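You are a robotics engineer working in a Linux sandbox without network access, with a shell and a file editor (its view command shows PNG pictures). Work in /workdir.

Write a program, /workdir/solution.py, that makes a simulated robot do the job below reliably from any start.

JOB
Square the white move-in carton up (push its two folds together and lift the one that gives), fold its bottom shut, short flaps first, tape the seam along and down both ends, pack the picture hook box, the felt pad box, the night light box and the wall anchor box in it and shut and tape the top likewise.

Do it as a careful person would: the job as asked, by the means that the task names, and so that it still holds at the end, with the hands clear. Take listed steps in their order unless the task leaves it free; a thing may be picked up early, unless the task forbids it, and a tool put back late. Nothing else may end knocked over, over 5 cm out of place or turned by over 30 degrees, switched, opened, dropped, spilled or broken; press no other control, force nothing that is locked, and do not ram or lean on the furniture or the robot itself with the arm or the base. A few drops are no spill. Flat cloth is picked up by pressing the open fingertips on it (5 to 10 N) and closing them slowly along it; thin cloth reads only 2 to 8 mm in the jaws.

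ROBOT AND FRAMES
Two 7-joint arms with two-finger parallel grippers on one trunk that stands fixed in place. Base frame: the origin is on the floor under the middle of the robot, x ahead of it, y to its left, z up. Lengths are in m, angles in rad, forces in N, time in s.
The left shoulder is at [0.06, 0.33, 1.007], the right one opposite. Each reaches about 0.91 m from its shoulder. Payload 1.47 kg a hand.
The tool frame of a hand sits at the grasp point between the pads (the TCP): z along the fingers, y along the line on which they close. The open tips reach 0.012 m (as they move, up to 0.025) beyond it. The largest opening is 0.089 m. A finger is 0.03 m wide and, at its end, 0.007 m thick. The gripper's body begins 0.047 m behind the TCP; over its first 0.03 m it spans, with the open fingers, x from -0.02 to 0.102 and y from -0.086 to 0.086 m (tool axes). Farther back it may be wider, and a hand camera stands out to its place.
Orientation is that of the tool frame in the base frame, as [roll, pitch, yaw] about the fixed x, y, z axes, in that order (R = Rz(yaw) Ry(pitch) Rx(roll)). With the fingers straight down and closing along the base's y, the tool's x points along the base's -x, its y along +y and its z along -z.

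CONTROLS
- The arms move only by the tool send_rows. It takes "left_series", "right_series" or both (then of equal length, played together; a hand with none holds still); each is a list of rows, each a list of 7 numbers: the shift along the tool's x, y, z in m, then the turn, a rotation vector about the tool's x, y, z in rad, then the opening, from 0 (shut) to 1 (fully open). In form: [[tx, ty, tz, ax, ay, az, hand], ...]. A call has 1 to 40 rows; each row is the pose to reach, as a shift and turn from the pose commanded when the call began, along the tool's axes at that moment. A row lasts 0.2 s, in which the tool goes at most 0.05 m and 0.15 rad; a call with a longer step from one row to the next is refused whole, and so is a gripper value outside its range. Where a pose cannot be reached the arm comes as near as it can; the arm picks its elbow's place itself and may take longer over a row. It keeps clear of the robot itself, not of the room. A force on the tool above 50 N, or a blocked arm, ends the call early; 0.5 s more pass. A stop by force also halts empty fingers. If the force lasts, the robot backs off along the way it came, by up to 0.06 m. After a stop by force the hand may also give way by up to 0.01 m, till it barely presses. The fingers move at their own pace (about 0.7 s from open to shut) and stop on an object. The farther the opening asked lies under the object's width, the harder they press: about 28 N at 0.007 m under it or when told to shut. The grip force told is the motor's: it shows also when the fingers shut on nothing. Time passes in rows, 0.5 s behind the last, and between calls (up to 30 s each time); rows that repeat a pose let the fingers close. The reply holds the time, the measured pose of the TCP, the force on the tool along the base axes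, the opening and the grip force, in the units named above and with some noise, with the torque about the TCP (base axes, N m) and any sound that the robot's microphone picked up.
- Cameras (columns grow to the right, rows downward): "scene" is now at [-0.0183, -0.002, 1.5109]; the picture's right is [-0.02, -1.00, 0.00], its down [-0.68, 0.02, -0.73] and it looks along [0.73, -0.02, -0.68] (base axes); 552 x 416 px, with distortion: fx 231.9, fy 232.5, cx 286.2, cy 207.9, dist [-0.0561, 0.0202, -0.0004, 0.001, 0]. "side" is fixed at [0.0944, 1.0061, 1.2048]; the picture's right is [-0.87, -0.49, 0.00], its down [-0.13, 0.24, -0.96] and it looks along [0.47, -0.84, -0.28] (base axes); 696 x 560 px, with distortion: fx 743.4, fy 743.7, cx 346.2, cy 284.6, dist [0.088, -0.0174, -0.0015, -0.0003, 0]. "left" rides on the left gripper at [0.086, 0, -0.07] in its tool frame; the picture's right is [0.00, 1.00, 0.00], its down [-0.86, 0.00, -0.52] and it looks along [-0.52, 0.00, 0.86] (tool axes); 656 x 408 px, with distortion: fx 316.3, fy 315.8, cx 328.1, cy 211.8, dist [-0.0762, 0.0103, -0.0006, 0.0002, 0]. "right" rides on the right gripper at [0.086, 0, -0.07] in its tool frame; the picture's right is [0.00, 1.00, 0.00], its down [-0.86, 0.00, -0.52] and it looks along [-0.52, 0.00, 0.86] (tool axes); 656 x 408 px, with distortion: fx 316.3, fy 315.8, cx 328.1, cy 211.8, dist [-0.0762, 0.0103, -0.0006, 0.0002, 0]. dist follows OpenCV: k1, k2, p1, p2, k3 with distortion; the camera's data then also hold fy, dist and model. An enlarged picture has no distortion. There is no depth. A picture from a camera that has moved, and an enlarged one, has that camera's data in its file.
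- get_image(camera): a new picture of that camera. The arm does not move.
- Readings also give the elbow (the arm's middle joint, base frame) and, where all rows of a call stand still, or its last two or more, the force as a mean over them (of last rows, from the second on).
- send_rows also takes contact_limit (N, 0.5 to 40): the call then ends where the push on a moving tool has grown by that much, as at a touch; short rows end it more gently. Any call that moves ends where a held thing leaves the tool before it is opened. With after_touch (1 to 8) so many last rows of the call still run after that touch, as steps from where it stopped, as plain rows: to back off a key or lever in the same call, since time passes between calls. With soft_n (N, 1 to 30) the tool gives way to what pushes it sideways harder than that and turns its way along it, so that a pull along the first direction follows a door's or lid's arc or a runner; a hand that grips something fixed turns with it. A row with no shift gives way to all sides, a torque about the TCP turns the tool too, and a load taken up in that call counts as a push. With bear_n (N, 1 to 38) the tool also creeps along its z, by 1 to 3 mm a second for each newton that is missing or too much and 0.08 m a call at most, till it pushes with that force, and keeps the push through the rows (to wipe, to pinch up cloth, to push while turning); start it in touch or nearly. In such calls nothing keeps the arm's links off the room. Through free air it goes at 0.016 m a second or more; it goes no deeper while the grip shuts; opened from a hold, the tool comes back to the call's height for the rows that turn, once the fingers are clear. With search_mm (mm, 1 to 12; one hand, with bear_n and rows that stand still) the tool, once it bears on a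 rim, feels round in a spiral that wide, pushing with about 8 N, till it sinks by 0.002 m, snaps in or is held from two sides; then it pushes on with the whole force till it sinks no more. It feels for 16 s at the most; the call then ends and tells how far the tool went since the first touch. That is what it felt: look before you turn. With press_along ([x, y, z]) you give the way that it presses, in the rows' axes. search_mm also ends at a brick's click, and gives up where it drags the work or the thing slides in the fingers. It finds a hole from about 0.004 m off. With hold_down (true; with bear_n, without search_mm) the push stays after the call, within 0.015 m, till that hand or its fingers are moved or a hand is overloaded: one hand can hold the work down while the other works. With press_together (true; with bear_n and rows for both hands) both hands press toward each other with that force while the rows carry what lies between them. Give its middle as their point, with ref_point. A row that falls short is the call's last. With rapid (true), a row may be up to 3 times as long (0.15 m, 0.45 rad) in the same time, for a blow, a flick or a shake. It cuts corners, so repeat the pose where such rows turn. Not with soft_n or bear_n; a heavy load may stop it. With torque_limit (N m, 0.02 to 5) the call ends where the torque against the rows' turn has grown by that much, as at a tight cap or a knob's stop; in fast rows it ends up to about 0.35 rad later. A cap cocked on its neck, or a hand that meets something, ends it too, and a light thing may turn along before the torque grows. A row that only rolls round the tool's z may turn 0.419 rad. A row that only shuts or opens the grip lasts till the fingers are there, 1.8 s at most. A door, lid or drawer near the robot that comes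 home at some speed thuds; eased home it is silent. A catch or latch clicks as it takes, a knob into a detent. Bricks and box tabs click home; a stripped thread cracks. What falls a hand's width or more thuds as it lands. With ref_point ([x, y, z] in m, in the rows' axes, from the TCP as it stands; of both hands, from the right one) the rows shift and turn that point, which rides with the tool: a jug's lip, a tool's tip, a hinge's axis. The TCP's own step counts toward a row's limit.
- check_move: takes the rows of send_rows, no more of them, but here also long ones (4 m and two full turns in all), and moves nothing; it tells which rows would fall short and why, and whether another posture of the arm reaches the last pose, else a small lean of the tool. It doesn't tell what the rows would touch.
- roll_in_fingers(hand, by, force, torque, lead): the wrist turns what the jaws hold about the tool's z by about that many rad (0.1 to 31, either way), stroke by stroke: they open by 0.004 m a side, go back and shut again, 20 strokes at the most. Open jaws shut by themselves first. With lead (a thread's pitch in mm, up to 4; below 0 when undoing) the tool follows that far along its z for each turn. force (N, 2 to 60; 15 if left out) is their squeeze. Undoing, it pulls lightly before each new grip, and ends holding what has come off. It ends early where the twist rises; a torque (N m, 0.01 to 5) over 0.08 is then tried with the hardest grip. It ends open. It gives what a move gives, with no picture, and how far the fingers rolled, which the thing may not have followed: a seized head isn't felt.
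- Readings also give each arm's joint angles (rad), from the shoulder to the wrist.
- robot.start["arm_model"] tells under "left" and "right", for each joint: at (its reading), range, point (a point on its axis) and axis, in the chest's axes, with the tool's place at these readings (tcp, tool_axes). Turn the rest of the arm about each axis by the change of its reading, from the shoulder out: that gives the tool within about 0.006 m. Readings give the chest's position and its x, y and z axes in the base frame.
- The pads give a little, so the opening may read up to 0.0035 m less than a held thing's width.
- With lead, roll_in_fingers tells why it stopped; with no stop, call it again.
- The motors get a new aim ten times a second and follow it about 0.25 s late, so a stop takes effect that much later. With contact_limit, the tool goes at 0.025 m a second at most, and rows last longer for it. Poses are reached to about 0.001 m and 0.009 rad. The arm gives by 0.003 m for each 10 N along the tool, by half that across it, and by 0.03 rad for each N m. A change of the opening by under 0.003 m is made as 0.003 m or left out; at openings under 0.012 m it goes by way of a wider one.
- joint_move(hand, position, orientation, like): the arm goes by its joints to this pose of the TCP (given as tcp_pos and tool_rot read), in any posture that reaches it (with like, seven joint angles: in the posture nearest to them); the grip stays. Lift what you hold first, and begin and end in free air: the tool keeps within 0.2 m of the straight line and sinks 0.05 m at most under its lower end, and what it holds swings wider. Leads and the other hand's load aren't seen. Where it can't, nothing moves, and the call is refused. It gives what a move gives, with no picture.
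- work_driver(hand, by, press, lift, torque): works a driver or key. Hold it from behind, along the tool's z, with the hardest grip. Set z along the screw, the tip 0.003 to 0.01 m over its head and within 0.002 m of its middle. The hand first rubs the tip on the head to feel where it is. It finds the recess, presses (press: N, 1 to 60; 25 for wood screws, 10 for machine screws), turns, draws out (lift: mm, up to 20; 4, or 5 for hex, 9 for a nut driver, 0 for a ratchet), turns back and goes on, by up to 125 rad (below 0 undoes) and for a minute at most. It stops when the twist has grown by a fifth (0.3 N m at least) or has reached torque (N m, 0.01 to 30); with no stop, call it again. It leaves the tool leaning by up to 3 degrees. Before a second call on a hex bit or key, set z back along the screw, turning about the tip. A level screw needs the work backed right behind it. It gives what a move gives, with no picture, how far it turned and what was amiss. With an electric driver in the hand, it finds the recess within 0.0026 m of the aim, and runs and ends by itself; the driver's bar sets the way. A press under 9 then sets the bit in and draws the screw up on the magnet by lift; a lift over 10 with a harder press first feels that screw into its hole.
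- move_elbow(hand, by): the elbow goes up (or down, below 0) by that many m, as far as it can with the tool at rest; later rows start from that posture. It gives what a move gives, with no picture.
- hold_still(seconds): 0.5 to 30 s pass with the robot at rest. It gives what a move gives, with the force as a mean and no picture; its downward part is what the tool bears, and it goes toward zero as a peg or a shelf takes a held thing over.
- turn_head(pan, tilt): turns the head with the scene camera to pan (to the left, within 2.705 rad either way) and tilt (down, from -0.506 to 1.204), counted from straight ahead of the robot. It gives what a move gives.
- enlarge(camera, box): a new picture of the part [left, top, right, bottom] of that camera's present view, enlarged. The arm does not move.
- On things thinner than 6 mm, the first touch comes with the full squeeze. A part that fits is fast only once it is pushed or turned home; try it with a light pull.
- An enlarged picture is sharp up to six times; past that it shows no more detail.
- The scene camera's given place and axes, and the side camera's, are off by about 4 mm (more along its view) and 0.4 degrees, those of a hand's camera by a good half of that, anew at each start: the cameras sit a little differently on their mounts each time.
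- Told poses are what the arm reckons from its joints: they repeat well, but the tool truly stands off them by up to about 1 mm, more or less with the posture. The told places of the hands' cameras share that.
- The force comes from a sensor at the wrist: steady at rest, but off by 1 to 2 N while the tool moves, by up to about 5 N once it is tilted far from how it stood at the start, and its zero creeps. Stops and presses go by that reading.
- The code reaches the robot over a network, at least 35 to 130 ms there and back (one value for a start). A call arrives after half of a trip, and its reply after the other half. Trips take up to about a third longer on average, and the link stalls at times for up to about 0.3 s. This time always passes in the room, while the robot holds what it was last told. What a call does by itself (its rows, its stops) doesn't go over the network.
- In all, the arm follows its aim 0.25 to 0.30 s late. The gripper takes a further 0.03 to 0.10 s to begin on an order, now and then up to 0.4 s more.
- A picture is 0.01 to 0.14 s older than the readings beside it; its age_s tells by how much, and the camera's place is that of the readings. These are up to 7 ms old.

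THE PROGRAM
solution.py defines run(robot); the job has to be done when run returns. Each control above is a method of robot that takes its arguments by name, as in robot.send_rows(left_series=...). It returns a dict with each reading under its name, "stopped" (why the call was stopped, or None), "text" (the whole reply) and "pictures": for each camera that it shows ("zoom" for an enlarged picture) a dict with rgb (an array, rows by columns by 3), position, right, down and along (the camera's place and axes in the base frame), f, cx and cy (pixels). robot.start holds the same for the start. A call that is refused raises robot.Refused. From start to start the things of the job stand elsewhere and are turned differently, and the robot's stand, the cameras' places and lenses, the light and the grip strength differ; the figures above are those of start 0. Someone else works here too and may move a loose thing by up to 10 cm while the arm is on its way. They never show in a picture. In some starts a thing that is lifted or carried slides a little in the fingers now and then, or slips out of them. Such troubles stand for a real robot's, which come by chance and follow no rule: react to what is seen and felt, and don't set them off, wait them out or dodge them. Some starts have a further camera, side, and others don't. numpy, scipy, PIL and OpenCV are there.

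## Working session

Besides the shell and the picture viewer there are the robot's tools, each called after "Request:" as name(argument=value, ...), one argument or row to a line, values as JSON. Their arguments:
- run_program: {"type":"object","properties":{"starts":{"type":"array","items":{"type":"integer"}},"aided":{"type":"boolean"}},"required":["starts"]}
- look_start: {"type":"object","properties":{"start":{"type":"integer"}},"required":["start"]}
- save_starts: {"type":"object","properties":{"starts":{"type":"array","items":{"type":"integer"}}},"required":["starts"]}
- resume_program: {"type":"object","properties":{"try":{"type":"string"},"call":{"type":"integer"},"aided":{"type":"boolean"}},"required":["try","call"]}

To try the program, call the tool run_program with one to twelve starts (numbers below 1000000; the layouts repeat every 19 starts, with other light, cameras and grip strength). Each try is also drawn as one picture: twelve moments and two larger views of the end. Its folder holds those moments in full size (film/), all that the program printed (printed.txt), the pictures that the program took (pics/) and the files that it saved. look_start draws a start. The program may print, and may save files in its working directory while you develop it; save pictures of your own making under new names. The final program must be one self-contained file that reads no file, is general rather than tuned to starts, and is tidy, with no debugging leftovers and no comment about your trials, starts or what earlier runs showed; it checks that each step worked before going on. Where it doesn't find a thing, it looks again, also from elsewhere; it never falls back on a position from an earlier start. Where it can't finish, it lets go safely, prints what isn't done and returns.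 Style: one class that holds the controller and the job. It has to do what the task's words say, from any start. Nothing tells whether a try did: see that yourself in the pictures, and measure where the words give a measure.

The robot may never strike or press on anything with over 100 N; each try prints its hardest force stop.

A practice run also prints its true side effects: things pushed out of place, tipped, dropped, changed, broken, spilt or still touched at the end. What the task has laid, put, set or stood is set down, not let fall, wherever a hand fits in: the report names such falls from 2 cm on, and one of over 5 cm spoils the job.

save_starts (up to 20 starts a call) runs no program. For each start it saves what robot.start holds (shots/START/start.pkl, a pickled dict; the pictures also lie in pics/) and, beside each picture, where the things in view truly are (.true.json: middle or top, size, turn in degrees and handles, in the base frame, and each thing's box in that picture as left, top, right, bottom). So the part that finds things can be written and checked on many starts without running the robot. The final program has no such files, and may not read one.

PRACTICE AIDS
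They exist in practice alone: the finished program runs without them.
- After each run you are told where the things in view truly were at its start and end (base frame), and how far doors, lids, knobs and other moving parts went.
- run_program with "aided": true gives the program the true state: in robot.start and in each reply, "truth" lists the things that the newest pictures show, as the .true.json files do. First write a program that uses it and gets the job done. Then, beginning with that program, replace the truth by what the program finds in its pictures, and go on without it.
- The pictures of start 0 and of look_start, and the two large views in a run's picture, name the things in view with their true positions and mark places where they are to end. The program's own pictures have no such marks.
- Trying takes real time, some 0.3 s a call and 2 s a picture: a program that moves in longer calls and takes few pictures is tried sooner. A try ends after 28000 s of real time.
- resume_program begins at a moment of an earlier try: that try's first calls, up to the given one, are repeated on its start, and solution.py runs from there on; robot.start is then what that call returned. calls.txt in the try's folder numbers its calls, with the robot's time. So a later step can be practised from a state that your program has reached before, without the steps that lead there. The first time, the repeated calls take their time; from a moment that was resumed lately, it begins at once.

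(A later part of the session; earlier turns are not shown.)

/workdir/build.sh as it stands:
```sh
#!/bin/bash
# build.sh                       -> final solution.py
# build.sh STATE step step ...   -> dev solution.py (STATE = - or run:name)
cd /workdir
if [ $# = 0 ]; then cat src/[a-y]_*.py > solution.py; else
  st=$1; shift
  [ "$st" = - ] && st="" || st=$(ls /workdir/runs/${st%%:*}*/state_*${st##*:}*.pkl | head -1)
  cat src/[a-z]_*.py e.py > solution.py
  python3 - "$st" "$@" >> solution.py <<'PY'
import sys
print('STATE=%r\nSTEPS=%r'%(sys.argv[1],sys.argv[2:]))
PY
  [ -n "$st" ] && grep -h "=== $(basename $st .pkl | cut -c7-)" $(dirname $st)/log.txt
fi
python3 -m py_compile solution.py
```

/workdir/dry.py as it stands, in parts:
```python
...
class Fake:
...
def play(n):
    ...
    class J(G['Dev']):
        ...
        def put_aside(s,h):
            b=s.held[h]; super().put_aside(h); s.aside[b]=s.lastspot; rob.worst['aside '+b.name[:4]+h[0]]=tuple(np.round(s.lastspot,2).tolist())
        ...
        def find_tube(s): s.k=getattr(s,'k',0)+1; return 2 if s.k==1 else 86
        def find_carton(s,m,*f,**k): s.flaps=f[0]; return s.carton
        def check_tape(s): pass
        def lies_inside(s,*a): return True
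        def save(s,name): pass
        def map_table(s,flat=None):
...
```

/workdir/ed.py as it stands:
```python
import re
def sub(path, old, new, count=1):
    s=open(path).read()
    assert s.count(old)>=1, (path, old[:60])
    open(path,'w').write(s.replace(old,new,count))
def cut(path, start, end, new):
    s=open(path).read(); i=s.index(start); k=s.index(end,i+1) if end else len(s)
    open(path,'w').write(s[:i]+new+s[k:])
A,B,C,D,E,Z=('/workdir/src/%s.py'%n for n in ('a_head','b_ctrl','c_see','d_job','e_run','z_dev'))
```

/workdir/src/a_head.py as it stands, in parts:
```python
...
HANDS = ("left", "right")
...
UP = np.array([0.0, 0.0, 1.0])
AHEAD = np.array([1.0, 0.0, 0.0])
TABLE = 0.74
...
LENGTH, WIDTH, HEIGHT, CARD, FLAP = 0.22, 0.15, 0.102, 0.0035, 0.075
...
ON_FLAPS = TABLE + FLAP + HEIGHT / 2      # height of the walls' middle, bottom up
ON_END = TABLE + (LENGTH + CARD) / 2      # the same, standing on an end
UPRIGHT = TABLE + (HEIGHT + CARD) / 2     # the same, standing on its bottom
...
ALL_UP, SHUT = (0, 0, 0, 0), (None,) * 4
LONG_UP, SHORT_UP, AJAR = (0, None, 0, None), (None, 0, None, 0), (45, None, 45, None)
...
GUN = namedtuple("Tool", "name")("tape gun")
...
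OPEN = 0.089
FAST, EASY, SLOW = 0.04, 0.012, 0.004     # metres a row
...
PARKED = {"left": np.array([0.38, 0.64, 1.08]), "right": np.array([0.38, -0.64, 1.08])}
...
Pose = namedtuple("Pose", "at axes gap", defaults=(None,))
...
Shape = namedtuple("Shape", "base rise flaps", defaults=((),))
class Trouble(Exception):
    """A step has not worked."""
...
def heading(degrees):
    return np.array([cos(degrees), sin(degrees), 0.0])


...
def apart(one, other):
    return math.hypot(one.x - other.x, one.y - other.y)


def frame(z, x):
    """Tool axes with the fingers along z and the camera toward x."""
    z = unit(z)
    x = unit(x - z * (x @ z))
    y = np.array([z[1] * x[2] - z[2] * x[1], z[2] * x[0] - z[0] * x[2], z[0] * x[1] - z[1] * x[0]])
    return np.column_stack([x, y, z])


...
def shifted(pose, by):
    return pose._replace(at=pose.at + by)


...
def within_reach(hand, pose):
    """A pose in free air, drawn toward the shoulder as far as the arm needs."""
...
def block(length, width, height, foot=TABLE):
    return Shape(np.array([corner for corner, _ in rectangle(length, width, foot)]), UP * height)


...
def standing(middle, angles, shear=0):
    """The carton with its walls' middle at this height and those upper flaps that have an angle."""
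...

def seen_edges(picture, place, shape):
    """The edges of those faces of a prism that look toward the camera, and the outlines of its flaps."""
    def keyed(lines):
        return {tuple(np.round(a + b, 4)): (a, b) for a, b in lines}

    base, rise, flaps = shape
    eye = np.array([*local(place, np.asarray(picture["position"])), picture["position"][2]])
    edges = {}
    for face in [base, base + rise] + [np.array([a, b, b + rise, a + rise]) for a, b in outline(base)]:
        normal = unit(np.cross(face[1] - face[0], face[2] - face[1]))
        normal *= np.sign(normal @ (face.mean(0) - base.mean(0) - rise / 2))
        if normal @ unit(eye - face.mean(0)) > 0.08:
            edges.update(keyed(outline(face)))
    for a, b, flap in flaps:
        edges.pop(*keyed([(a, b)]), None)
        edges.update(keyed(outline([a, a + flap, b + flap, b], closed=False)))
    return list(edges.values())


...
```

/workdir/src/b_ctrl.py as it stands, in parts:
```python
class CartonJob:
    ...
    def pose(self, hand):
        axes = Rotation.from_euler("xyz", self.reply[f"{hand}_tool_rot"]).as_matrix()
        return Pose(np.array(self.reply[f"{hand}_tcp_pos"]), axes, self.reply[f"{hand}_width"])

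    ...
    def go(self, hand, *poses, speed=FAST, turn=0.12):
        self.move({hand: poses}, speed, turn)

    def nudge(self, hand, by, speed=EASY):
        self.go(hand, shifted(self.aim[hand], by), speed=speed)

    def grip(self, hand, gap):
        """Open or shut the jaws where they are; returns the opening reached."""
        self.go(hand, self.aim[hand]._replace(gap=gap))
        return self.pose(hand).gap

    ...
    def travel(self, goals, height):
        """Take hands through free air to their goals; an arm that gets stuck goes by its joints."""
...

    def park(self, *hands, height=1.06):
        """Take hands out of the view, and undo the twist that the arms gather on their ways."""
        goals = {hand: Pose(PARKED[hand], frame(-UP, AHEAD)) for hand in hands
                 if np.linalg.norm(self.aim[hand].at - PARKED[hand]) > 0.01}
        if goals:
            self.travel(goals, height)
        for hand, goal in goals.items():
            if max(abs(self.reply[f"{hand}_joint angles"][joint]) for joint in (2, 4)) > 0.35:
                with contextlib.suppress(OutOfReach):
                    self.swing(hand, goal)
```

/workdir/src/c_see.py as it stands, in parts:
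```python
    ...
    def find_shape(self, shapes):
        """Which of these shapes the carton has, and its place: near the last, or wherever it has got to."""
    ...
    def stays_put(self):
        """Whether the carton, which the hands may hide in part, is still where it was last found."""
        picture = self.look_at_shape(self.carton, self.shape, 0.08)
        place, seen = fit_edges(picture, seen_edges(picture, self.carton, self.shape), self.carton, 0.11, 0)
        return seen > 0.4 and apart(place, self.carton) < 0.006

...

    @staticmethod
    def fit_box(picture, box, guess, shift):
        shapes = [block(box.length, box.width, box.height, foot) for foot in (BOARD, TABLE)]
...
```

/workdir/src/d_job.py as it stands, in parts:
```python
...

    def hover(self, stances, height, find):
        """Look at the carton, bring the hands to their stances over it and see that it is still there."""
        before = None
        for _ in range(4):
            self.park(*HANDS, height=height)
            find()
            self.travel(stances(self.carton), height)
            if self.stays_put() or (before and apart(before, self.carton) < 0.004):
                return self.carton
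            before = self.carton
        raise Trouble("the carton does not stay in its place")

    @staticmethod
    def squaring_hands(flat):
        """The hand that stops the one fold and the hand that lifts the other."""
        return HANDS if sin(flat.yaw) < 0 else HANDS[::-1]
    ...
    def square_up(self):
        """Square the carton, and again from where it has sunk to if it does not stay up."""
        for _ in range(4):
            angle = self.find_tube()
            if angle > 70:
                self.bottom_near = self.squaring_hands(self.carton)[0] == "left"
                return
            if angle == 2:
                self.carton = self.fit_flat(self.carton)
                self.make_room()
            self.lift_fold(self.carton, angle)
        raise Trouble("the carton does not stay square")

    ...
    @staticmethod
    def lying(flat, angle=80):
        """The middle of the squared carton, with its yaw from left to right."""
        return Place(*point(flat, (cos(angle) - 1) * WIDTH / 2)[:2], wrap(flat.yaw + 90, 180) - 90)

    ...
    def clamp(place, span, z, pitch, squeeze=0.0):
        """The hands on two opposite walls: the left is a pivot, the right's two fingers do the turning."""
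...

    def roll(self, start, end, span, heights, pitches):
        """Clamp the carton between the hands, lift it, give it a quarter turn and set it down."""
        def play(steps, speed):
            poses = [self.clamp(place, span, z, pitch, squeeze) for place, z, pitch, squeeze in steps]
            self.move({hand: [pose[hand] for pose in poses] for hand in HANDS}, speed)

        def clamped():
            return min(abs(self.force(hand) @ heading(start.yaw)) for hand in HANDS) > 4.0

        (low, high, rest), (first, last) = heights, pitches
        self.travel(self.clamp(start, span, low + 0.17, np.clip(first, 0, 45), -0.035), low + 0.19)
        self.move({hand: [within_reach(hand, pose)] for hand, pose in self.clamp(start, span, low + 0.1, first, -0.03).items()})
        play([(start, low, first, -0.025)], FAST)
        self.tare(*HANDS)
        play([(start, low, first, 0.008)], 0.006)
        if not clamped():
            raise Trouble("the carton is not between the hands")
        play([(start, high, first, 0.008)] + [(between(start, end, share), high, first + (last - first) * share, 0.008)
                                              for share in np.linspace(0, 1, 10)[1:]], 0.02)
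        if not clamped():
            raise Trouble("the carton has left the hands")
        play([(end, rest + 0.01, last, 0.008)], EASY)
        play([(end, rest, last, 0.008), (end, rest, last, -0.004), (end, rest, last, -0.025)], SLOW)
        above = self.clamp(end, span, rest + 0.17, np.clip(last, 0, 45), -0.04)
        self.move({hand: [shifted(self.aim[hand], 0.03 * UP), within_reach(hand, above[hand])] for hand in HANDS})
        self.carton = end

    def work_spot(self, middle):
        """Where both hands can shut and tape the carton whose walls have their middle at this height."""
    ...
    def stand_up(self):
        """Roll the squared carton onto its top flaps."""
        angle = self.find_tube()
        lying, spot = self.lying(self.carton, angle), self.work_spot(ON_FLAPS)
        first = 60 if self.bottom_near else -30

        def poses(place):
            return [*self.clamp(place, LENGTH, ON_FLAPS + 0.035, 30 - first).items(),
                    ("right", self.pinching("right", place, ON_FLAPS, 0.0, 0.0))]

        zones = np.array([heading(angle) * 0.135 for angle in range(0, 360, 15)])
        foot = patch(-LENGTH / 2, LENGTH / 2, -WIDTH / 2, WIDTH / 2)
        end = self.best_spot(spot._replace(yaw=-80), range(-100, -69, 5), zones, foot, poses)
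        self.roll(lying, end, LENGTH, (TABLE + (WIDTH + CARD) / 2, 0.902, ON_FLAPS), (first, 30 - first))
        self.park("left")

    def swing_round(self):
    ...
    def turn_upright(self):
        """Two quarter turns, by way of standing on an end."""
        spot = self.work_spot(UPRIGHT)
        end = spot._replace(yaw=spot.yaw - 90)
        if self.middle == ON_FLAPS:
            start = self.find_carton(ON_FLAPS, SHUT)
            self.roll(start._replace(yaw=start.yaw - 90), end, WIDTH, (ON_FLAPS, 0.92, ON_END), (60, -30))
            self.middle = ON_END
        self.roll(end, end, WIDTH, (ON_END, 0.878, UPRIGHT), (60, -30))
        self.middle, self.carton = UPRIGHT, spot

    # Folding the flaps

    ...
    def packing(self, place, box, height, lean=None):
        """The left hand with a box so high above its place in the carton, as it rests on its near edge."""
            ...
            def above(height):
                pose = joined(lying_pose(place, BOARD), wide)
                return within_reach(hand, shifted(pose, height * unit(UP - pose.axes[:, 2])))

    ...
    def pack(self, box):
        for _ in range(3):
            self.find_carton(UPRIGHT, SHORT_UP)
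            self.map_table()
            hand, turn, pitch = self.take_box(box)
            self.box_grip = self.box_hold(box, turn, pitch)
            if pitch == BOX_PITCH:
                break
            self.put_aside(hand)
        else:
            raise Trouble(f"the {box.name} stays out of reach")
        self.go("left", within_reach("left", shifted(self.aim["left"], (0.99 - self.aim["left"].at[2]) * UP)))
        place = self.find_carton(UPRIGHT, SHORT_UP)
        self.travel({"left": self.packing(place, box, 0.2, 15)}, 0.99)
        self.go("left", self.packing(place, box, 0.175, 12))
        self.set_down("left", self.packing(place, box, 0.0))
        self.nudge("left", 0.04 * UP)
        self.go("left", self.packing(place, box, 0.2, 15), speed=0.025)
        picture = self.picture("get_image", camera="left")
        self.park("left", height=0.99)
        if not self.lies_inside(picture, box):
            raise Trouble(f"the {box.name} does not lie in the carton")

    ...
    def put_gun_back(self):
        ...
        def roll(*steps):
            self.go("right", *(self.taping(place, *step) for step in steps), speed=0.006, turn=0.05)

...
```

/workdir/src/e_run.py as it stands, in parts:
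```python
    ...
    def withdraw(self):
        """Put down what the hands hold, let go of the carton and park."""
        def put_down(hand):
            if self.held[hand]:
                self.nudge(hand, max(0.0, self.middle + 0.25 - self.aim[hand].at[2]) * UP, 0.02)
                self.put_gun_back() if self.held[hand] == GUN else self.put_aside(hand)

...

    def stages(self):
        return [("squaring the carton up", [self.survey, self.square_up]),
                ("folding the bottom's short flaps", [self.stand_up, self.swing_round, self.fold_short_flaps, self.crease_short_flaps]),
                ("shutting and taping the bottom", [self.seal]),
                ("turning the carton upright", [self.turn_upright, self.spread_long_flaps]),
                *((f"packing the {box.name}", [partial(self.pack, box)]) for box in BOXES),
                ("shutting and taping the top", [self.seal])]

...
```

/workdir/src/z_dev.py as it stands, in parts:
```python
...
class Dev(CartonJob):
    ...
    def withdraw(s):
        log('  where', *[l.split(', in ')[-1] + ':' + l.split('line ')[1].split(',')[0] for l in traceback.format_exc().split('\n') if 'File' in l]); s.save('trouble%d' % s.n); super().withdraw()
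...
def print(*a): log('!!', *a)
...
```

```bash
cd /workdir && python3 - <<'E'
from ed import *
cut(D,"    def hover(self","    @staticmethod\n    def squaring_hands",'''    def hover(self, stances, height, find):
        """Look at the carton, bring the hands to their stances over it and see that it is still there."""
        before, loaded = None, {hand: self.aim[hand] for hand in HANDS if self.held[hand]}
        for _ in range(4):
            self.park(*(hand for hand in HANDS if hand not in loaded), height=height)
            place = find()
            self.travel(stances(place), height)
            if self.stays_put() or (before and apart(before, place) < 0.004):
                return place
            before = place
            if loaded:
                self.travel(loaded, height)
        raise Trouble("the carton does not stay in its place")

''')
sub(D,'''    def roll(self, start, end, span, heights, pitches):
        """Clamp the carton between the hands, lift it, give it a quarter turn and set it down."""''','''    def roll(self, find, end, span, heights, pitches):
        """Clamp the carton between the hands, lift it, give it a quarter turn and set it down."""''')
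sub(D,"""        self.travel(self.clamp(start, span, low + 0.17, np.clip(first, 0, 45), -0.035), low + 0.19)
""","""        start = self.hover(lambda place: self.clamp(place, span, low + 0.17, np.clip(first, 0, 45), -0.035), low + 0.19, find)
""")
sub(D,"""within_reach(hand, above[hand])] for hand in HANDS})
        self.carton = end
""","""within_reach(hand, above[hand])] for hand in HANDS})
""")
sub(D,"""        angle = self.find_tube()
        lying, spot = self.lying(self.carton, angle), self.work_spot(ON_FLAPS)
        first = 60 if self.bottom_near else -30

""","""        def find():
            angle = self.find_tube()
            return self.lying(self.carton, angle)

""")
sub(D,"""        zones = np.array([heading(angle) * 0.135""","""        spot, first = self.work_spot(ON_FLAPS), 60 if self.bottom_near else -30
        zones = np.array([heading(angle) * 0.135""")
sub(D,"""        self.roll(lying, end, LENGTH, (TABLE + (WIDTH + CARD) / 2, 0.902, ON_FLAPS), (first, 30 - first))
        self.park("left")
""","""        self.roll(find, end, LENGTH, (TABLE + (WIDTH + CARD) / 2, 0.902, ON_FLAPS), (first, 30 - first))
        self.carton = end
""")
sub(D,"def lying(flat, angle=80)","def lying(flat, angle=90)")
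cut(D,"        spot = self.work_spot(UPRIGHT)\n        end","    # Folding the flaps",'''        def find():
            self.find_shape({self.middle: standing(ON_FLAPS, SHUT) if self.middle == ON_FLAPS else ENDWISE})
            return self.carton._replace(yaw=self.carton.yaw - 90)

        spot = self.work_spot(UPRIGHT)
        for low, high, rest in ((ON_FLAPS, 0.92, ON_END), (ON_END, 0.878, UPRIGHT)):
            if self.middle == low:
                self.roll(find, spot._replace(yaw=spot.yaw - 90), WIDTH, (low, high, rest), (60, -30))
                self.middle, self.carton = rest, spot

''')
sub(A,"""def seen_edges(""","""ENDWISE = Shape(block(HEIGHT + FLAP, WIDTH + CARD, 0.0).base - FLAP / 2 * AHEAD, (LENGTH + CARD) * UP)


def seen_edges(""")
sub(D,"""        place = self.find_carton(UPRIGHT, SHORT_UP)
        self.travel({"left": self.packing(place, box, 0.2, 15)}, 0.99)
""","""        place = self.hover(lambda place: {"left": self.packing(place, box, 0.2, 15)}, 0.99,
                           lambda: self.find_carton(UPRIGHT, SHORT_UP))
""")
cut(E,"        def put_down(hand):","    def stages",'''        def rise(hand):
            if self.held[hand]:
                self.nudge(hand, max(0.0, self.middle + 0.25 - self.aim[hand].at[2]) * UP, 0.02)

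        def put_down(hand):
            if self.held[hand] == GUN:
                self.put_gun_back()
            elif self.held[hand]:
                self.put_aside(hand)

        def let_go(hand):
            if not self.held[hand] and not self.parked(hand):
                self.grip(hand, min(OPEN, self.pose(hand).gap + 0.015))
                self.go(hand, within_reach(hand, shifted(self.aim[hand], 0.06 * UP)), speed=EASY)

        def leave(hand):
            if not self.held[hand]:
                self.park(hand)

        for action in (rise, put_down, let_go, leave) * 2:
            for hand in HANDS[::-1]:
                with contextlib.suppress(Trouble, self.robot.Refused):
                    action(hand)

    def attempt(self, step):
        """Do a step; if it fails, let go and begin it anew from what is then seen."""
        for tries_left in (3, 2, 1, 0):
            try:
                return step()
            except (Trouble, self.robot.Refused) as trouble:
                print(f"Trouble: {trouble}")
                self.withdraw()
                if not tries_left or any(self.held.values()):
                    raise

''')
sub(B,"""        goals = {hand: Pose(PARKED[hand], frame(-UP, AHEAD)) for hand in hands
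                 if np.linalg.norm(self.aim[hand].at - PARKED[hand]) > 0.01}
""","""        goals = {hand: Pose(PARKED[hand], frame(-UP, AHEAD)) for hand in hands if not self.parked(hand)}
""")
sub(B,"    def park(self",'''    def parked(self, hand):
        return np.linalg.norm(self.aim[hand].at - PARKED[hand]) < 0.01

    def park(self''')
s=open('dry.py').read()
s=s.replace("        def check_tape(s): pass","        def check_tape(s): pass\n        def stays_put(s): return True\n        def find_shape(s,sh): pass")
open('dry.py','w').write(s)
E
./build.sh - '0:' && timeout 550 python3 dry.py 4 11 15 2>&1 | grep -v -iE 'gimbal|super' | cut -c1-260
```

```text
4 331 sw=(0.58,-0.17,-6.0) tu=(0.58,-0.16,-6.0)
11 340 sw=(0.56,-0.28,-10.0) tu=(0.51,-0.28,2.0)
15 348 sw=(0.62,-0.15,-22.0) tu=(0.61,-0.15,-22.0) aside nighl=(0.6,0.32,-20.0)
```

```bash
cd /workdir; wc -l src/*.py solution.py; cat build.sh; cat src/a_head.py
```

```text
   419 src/a_head.py
   182 src/b_ctrl.py
   218 src/c_see.py
   709 src/d_job.py
    62 src/e_run.py
   111 src/z_dev.py
  1721 solution.py
  3422 total
#!/bin/bash
# build.sh                       -> final solution.py
# build.sh STATE step step ...   -> dev solution.py (STATE = - or run:name)
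cd /workdir
if [ $# = 0 ]; then cat src/[a-y]_*.py > solution.py; else
  st=$1; shift
  [ "$st" = - ] && st="" || st=$(ls /workdir/runs/${st%%:*}*/state_*${st##*:}*.pkl | head -1)
  cat src/[a-z]_*.py e.py > solution.py
  python3 - "$st" "$@" >> solution.py <<'PY'
import sys
print('STATE=%r\nSTEPS=%r'%(sys.argv[1],sys.argv[2:]))
PY
  [ -n "$st" ] && grep -h "=== $(basename $st .pkl | cut -c7-)" $(dirname $st)/log.txt
fi
python3 -m py_compile solution.py
"""Square up a flat carton, tape its bottom, pack four small boxes and tape its top."""
import contextlib
import math
import re
from collections import namedtuple
from functools import partial

import cv2
import numpy as np
from scipy.optimize import least_squares
from scipy.spatial.transform import Rotation

HANDS = ("left", "right")
SIDES = {"left": 1, "right": -1}
UP = np.array([0.0, 0.0, 1.0])
AHEAD = np.array([1.0, 0.0, 0.0])
TABLE = 0.74
LEFT_HALF, RIGHT_HALF = np.array([0.68, 0.14, TABLE]), np.array([0.68, -0.48, TABLE])

# The carton: walls between their creases, card and flaps.
LENGTH, WIDTH, HEIGHT, CARD, FLAP = 0.22, 0.15, 0.102, 0.0035, 0.075
SHORT_HINGE = HEIGHT / 2 - 0.004          # above the walls' middle
FLAT = (LENGTH + WIDTH, HEIGHT + 2 * FLAP)
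FLAT_TOP = TABLE + 0.008
ON_FLAPS = TABLE + FLAP + HEIGHT / 2      # height of the walls' middle, bottom up
ON_END = TABLE + (LENGTH + CARD) / 2      # the same, standing on an end
UPRIGHT = TABLE + (HEIGHT + CARD) / 2     # the same, standing on its bottom

# How its upper flaps may stand: the left, the near, the right and the far one, in degrees inward.
ALL_UP, SHUT = (0, 0, 0, 0), (None,) * 4
LONG_UP, SHORT_UP, AJAR = (0, None, 0, None), (None, 0, None, 0), (45, None, 45, None)
SPREAD = {"left": -35, "right": -85}      # beyond where the long flaps rest while the carton is packed

# The boxes in packing order, with the colours of their lids. They go into two stacks across the seam.
Box = namedtuple("Box", "name length width height label stripe")
BOXES = (
    Box("picture hook box", 0.082, 0.052, 0.034, "yellow", "black"),
    Box("felt pad box", 0.084, 0.048, 0.028, "green", "white"),
    Box("night light box", 0.078, 0.056, 0.038, "azure", "yellow"),
    Box("wall anchor box", 0.080, 0.050, 0.033, "red", "white"),
)
BOARD = TABLE + 0.009                     # what they lie on at first
FLOOR = TABLE + 0.009                     # of the upright carton
STACKS = ((0.032, 26), (-0.043, 0))       # near edge along the seam, and the lean that clears the end wall
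BOX_PITCH = 20                            # of the fingers, which keeps the camera above the carton's rim

# The tape gun lying on its side; x runs from the middle of its roll toward its tip.
GUN = namedtuple("Tool", "name")("tape gun")
GUN_GRIP = np.array([-0.083, -0.0255, TABLE + 0.036])
GUN_RIM = np.array([0.106, -0.064, TABLE + 0.001])   # what it leans on when it is tilted
ROLLER = np.array([0.108, -0.0595, TABLE + 0.030])
ROLLER_RADIUS = 0.0125
ROLL_LEVER = 0.062                        # from the pads to the part of the roll that the hand camera sees
TAPE_END = 0.066                          # how far the tape goes down an end wall
NEAR_LEAN = 63                            # of the gun at the near wall, which it then meets almost end on

OPEN = 0.089
FAST, EASY, SLOW = 0.04, 0.012, 0.004     # metres a row
SHOULDERS = {"left": np.array([0.06, 0.33, 1.007]), "right": np.array([0.06, -0.33, 1.007])}
PARKED = {"left": np.array([0.38, 0.64, 1.08]), "right": np.array([0.38, -0.64, 1.08])}
LEAST_TWIST = {"left": -225.0, "right": -170.0}
HAND_CORNERS = np.array([(x, y * side, z) for side in (-1, 1) for x, y, z in (
    (0.0, 0.09, -0.055), (0.108, 0.02, -0.068), (-0.058, 0.02, -0.122), (-0.038, 0.051, -0.15))])
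SIGHT_DOUBT = np.array([0.006] * 3 + [0.007] * 3)    # of the scene camera's place and axes

MAP_CORNER, MAP_CELL, MAP_SHAPE = np.array([0.25, -0.9]), 0.004, (220, 380)

Pose = namedtuple("Pose", "at axes gap", defaults=(None,))
Place = namedtuple("Place", "x y yaw")
Shape = namedtuple("Shape", "base rise flaps", defaults=((),))


class Trouble(Exception):
    """A step has not worked."""


class OutOfReach(Trouble):
    """An arm has fallen short of its pose."""


def sin(degrees):
    return math.sin(math.radians(degrees))


def cos(degrees):
    return math.cos(math.radians(degrees))


def wrap(degrees, period=360.0):
    return (degrees + period / 2) % period - period / 2


def unit(vector):
    return np.asarray(vector, float) / np.linalg.norm(vector)


def heading(degrees):
    return np.array([cos(degrees), sin(degrees), 0.0])


def bearing(vector):
    return math.degrees(math.atan2(vector[1], vector[0]))


def point(place, along=0.0, across=0.0, z=0.0):
    """A point given in the frame of a thing on the table; z is its height above the floor."""
    c, s = cos(place.yaw), sin(place.yaw)
    return np.array([place.x + along * c - across * s, place.y + along * s + across * c, z])


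def between(start, end, share):
    return Place(*(a + (b - a) * share for a, b in zip(start, end)))


def apart(one, other):
    return math.hypot(one.x - other.x, one.y - other.y)


def frame(z, x):
    """Tool axes with the fingers along z and the camera toward x."""
    z = unit(z)
    x = unit(x - z * (x @ z))
    y = np.array([z[1] * x[2] - z[2] * x[1], z[2] * x[0] - z[0] * x[2], z[0] * x[1] - z[1] * x[0]])
    return np.column_stack([x, y, z])


def leaning(toward, degrees, camera):
    """Tool axes with the fingers down and the wrist leaning toward a direction."""
    return frame(-UP * cos(degrees) - toward * sin(degrees), camera)


def finger_reach(gap):
    """How far the fingertips stand beyond the TCP at this opening."""
    return math.sqrt(0.055 ** 2 - (gap / 2 - 0.009) ** 2) - 0.0298


def tips_at(at, axes, gap=0.0):
    """The pose that has the middle between the fingertips at this point."""
    return Pose(at - axes[:, 2] * finger_reach(gap), axes, gap)


def touching(at, normal, axes, gap=0.0):
    """The pose whose fingertips just touch the face that has this point and normal."""
    depth = 0.014 * abs(axes[:, 0] @ normal) + (gap / 2 + 0.007) * abs(axes[:, 1] @ normal)
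    return tips_at(at + normal * depth, axes, gap)


def shifted(pose, by):
    return pose._replace(at=pose.at + by)


def joined(outer, inner):
    """A pose that is given in the frame of another, in the frame that holds that one."""
    return Pose(outer.at + outer.axes @ inner.at, outer.axes @ inner.axes, inner.gap)


def inverse(pose):
    return Pose(-pose.axes.T @ pose.at, pose.axes.T, pose.gap)


def lying_pose(place, z=0.0):
    return Pose(point(place, z=z), frame(UP, heading(place.yaw)))


def swing_twist(axes):
    """Split tool axes into the tilt from straight down and the camera's heading."""
    z = axes[:, 2]
    level = math.hypot(z[0], z[1])
    swing = np.array([z[1], -z[0], 0.0]) * (math.atan2(level, -z[2]) / max(level, 1e-9))
    return swing, bearing(Rotation.from_rotvec(-swing).apply(axes[:, 0]))


def from_swing_twist(swing, twist):
    return Rotation.from_rotvec(swing).as_matrix() @ frame(-UP, heading(twist))


def turn_between(one, other):
    return Rotation.from_matrix(one.T @ other).as_rotvec()


def spare_reach(hand, pose):
    """How far the wrist stays inside the range of its arm, neither stretched nor folded."""
    z = pose.axes[:, 2]
    offset = pose.at - 0.247 * z - SHOULDERS[hand]
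    axial = offset @ z
    span = np.hypot(axial, np.sqrt(np.maximum((offset ** 2).sum(-1) - axial ** 2, 0.0)) - 0.076)
    return np.minimum(0.645 - span, span - 0.125)


def within_reach(hand, pose):
    """A pose in free air, drawn toward the shoulder as far as the arm needs."""
    back = unit((SHOULDERS[hand] - pose.at) * [1, 1, 0])
    for distance in np.arange(0.0, 0.2, 0.005):
        if spare_reach(hand, shifted(pose, back * distance)) > 0.012:
            return shifted(pose, back * distance)
    return pose


def spare_room(carton, pose):
    """How far a hand stays from the upright carton and its spread flaps."""
    corners = pose.at + HAND_CORNERS @ pose.axes.T
    along, across = local(carton, corners)
    side = WIDTH / 2 + np.interp(corners[:, 2], [UPRIGHT + HEIGHT / 2, UPRIGHT + HEIGHT / 2 + FLAP], [0.003, 0.035])
    return np.max([abs(along) - LENGTH / 2, abs(across) - side, corners[:, 2] - TABLE - HEIGHT - FLAP], axis=0).min()


def corrected(picture, error):
    """The picture with its camera shifted and turned."""
    turn = Rotation.from_rotvec(error[3:])
    return dict(picture, position=picture["position"] + error[:3],
                **{key: turn.apply(picture[key]) for key in ("right", "down", "along")})


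def project(picture, points):
    """Pixels (column, row) of points in the base frame."""
    offset = np.asarray(points, float) - np.asarray(picture["position"])
    depth = np.maximum(offset @ np.asarray(picture["along"]), 1e-3)
    x = np.clip(offset @ np.asarray(picture["right"]) / depth, -2.0, 2.0)
    y = np.clip(offset @ np.asarray(picture["down"]) / depth, -2.0, 2.0)
    if picture.get("dist") is not None:
        k1, k2, p1, p2, k3 = picture["dist"]
        r = x * x + y * y
        bulge = 1 + r * (k1 + r * (k2 + r * k3))
        x, y = (x * bulge + 2 * p1 * x * y + p2 * (r + 2 * x * x),
                y * bulge + 2 * p2 * x * y + p1 * (r + 2 * y * y))
    return np.stack([picture["cx"] + picture["f"] * x,
                     picture["cy"] + (picture.get("fy") or picture["f"]) * y], -1)


def sample(image, pixels, border=cv2.BORDER_REPLICATE):
    pixels = np.atleast_2d(pixels).astype(np.float32)
    grid = pixels if pixels.ndim == 3 else pixels[None]
    values = cv2.remap(image, grid[..., 0], grid[..., 1], cv2.INTER_LINEAR, borderMode=border)
    return values if pixels.ndim == 3 else values[0]


def placed(place, points):
    """Points of a thing's own frame in the base frame."""
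    c, s = cos(place.yaw), sin(place.yaw)
    return np.asarray(points) @ np.array([[c, s, 0], [-s, c, 0], [0, 0, 1]]) + [place.x, place.y, 0]


def local(place, points):
    """Points of the base frame along and across a thing."""
    offset = points - point(place)
    return offset @ heading(place.yaw), offset @ heading(place.yaw + 90)


def lattice(xs, ys, z):
    x, y = np.meshgrid(xs, ys, indexing="ij")
    return np.stack([x, y, np.full_like(x, z)], -1)


def patch(back, front, right, left):
    """Points that fill a rectangle in a thing's own frame."""
    along, across = (np.linspace(a, b, 2 + int((b - a) / 0.03)) for a, b in ((back, front), (right, left)))
    return lattice(along, across, 0.0).reshape(-1, 3)


MAP = lattice(*(MAP_CORNER[i] + MAP_CELL * np.arange(MAP_SHAPE[i]) for i in range(2)), 0.0)


def plan_view(picture, z):
    """The picture as a map of the level plane at height z; black where it is not seen."""
    return sample(picture["rgb"], project(picture, MAP + z * UP), cv2.BORDER_CONSTANT)


def colours(rgb):
    """Masks of the colours that tell the things apart."""
    r, g, b = np.moveaxis(np.log(rgb.astype(np.float32) + 8), -1, 0)
    seen = rgb.max(-1) > 0
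    return {
        "blue": (b - r > 0.22) & (b - g > 0.05),
        "azure": (b - r > 0.6) & (b - g > 0.22) & (b > math.log(90)),
        "white": (abs(b - r) < 0.22) & (abs(g - r) < 0.15) & (g > math.log(105)),
        "red": (r - g > 0.6) & (g - b < 0.25),
        "orange": (r - b > 0.75) & (g - b > 0.3) & (r - g > 0.28),
        "yellow": (g - b > 0.6) & (r - g < 0.28),
        "green": (g - r > 0.22) & (g - b > 0.1),
        "black": seen & (rgb.max(-1) < 75),
        "seen": seen,
    }


def best_match(layers, stencil, radius, yaws):
    """Place and score of the best match of a stencil, which gives one weight map a layer."""
    cells = np.arange(-round(radius / MAP_CELL), round(radius / MAP_CELL) + 1) * MAP_CELL
    x, y = np.meshgrid(cells, cells, indexing="ij")
    best = (-np.inf, None)
    for yaw in yaws:
        weights = stencil(x * cos(yaw) + y * sin(yaw), y * cos(yaw) - x * sin(yaw))
        shares = [cv2.filter2D(layer.astype(np.float32), -1, np.float32(weight / weight.sum()),
                               borderType=cv2.BORDER_CONSTANT) for layer, weight in zip(layers, weights)]
        score = np.prod(np.maximum(shares, 0.0), axis=0) ** (1 / len(layers))
        cell = np.unravel_index(score.argmax(), score.shape)
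        if score[cell] > best[0]:
            best = (float(score[cell]), Place(*(MAP_CORNER + MAP_CELL * np.array(cell)), float(yaw)))
    return best[1], best[0]


def outline(corners, closed=True):
    corners = [np.asarray(corner, float) for corner in corners]
    return list(zip(corners, corners[1:] + corners[:1] * closed))


def rectangle(length, width, z):
    return outline([(a * length / 2, b * width / 2, z) for a, b in ((1, 1), (-1, 1), (-1, -1), (1, -1))])


def circle(radius, z):
    return outline([heading(angle) * radius + UP * z for angle in range(0, 360, 15)])


FLAT_EDGES = rectangle(*FLAT, FLAT_TOP)
ROLL_EDGES = circle(0.054, TABLE + 0.055) + circle(0.0365, TABLE + 0.055)
GUN_EDGES = ROLL_EDGES + [
    (np.array([-0.185, side, z]), np.array([-0.065, side, z])) for side, z in ((-0.0375, TABLE + 0.04), (-0.0135, TABLE + 0.02))]
GUN_PADS = Pose(GUN_GRIP, frame(heading(90), AHEAD))


def on_gun(pitch):
    """The hand on the gun's handle, in the gun's frame."""
    return Pose(GUN_GRIP, leaning(-AHEAD, pitch, AHEAD), 0.0)


def upright_hold(gun):
    """The most upright hold that is in reach: it leaves the wrist most room at the carton's near wall."""
    holds = [on_gun(pitch) for pitch in range(0, 36, 5)]
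    return next((hold for hold in holds if spare_reach("right", joined(lying_pose(gun), hold)) > 0.012), holds[-1])


def block(length, width, height, foot=TABLE):
    return Shape(np.array([corner for corner, _ in rectangle(length, width, foot)]), UP * height)


def tube(angle):
    """The carton on its side with its end walls raised by this angle, in the frame of the flat."""
    fold = np.array([-FLAT[0] / 2, -FLAT[1] / 2, TABLE + CARD / 2])
    wall = np.array([WIDTH * cos(angle), 0.0, WIDTH * sin(angle) + CARD])
    return Shape(fold + [0 * AHEAD, LENGTH * AHEAD, LENGTH * AHEAD + wall, wall], np.array([0.0, FLAT[1], 0.0]))


def standing(middle, angles, shear=0):
    """The carton with its walls' middle at this height and those upper flaps that have an angle."""
    base, rise, _ = block(LENGTH + CARD, WIDTH + CARD, middle + HEIGHT / 2 - TABLE)
    base[:, 0] += base[:, 1] * sin(shear)
    flaps = [(a + 0.005 * unit(b - a), b - 0.005 * unit(b - a), FLAP * (UP * cos(angle) - unit((a + b) * [1, 1, 0]) * sin(angle)))
             for (a, b), angle in zip(outline(base + rise), angles) if angle is not None]
    return Shape(base, rise, flaps)


ENDWISE = Shape(block(HEIGHT + FLAP, WIDTH + CARD, 0.0).base - FLAP / 2 * AHEAD, (LENGTH + CARD) * UP)


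def seen_edges(picture, place, shape):
    """The edges of those faces of a prism that look toward the camera, and the outlines of its flaps."""
    def keyed(lines):
        return {tuple(np.round(a + b, 4)): (a, b) for a, b in lines}

    base, rise, flaps = shape
    eye = np.array([*local(place, np.asarray(picture["position"])), picture["position"][2]])
    edges = {}
    for face in [base, base + rise] + [np.array([a, b, b + rise, a + rise]) for a, b in outline(base)]:
        normal = unit(np.cross(face[1] - face[0], face[2] - face[1]))
        normal *= np.sign(normal @ (face.mean(0) - base.mean(0) - rise / 2))
        if normal @ unit(eye - face.mean(0)) > 0.08:
            edges.update(keyed(outline(face)))
    for a, b, flap in flaps:
        edges.pop(*keyed([(a, b)]), None)
        edges.update(keyed(outline([a, a + flap, b + flap, b], closed=False)))
    return list(edges.values())


def fit_edges(picture, edges, guess, shift, turn):
    """Slide and turn a thing's edges onto those in the picture: its place and the share that is seen."""
    points, directions = [], []
    spacing = sum(np.linalg.norm(b - a) for a, b in edges) / 130
    for a, b in edges:
        count = max(1, round(np.linalg.norm(b - a) / spacing))
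        points += [a + (b - a) * (i + 0.5) / count for i in range(count)]
        directions += [unit(b - a)] * count
    points, directions = np.array(points), np.array(directions)
    size = np.sqrt((points[:, :2] ** 2).sum(1).mean())
    metres = np.linalg.norm(placed(guess, points.mean(0)) - picture["position"]) / picture["f"]
    image = np.log(picture["rgb"].astype(np.float32) + 25)

    def contrast(view, place, offsets, across):
        pixels = project(picture, placed(place, points)[None] + offsets[:, None])
        tangent = project(picture, placed(place, points + 0.001 * directions)) - project(picture, placed(place, points))
        normal = tangent[:, ::-1] * [1, -1] * across / (np.linalg.norm(tangent, axis=1, keepdims=True) + 1e-9)
        jump = np.linalg.norm(sample(view, pixels + normal) - sample(view, pixels - normal), axis=-1)
        return jump / (jump + 0.25)

    step = max(min(shift / 5, size / 22), 0.8 * metres)
    leads = [guess]
    while True:
        across = max(1.2, step / metres)
        view = cv2.GaussianBlur(image, (0, 0), 0.6 * across)
        span = np.arange(-round(shift / step), round(shift / step) + 1) * step
        offsets = lattice(span, span, 0.0).reshape(-1, 3)
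        yaw_step = math.degrees(step / size)
        found = []
        for lead in leads:
            trials = []
            for k in range(-round(turn / yaw_step), round(turn / yaw_step) + 1):
                trial = lead._replace(yaw=lead.yaw + k * yaw_step)
                scores = contrast(view, trial, offsets, across).mean(1)
                trials += [(scores[i], Place(trial.x + offsets[i, 0], trial.y + offsets[i, 1], trial.yaw))
                           for i in np.argsort(scores)[-12:]]
            found += trials
        leads = []
        for _, place in sorted(found, reverse=True):
            if len(leads) < 4 and all(apart(place, other) + size * abs(math.radians(place.yaw - other.yaw))
                                      > 2.5 * step for other in leads):
                leads.append(place)
        if step < 0.6 * metres:
            seen = contrast(view, leads[0], np.zeros((1, 3)), 1.5) > 0.25
            return leads[0], float(seen.mean())
        shift, turn, step = step, yaw_step * (turn > 0), step / 2
```

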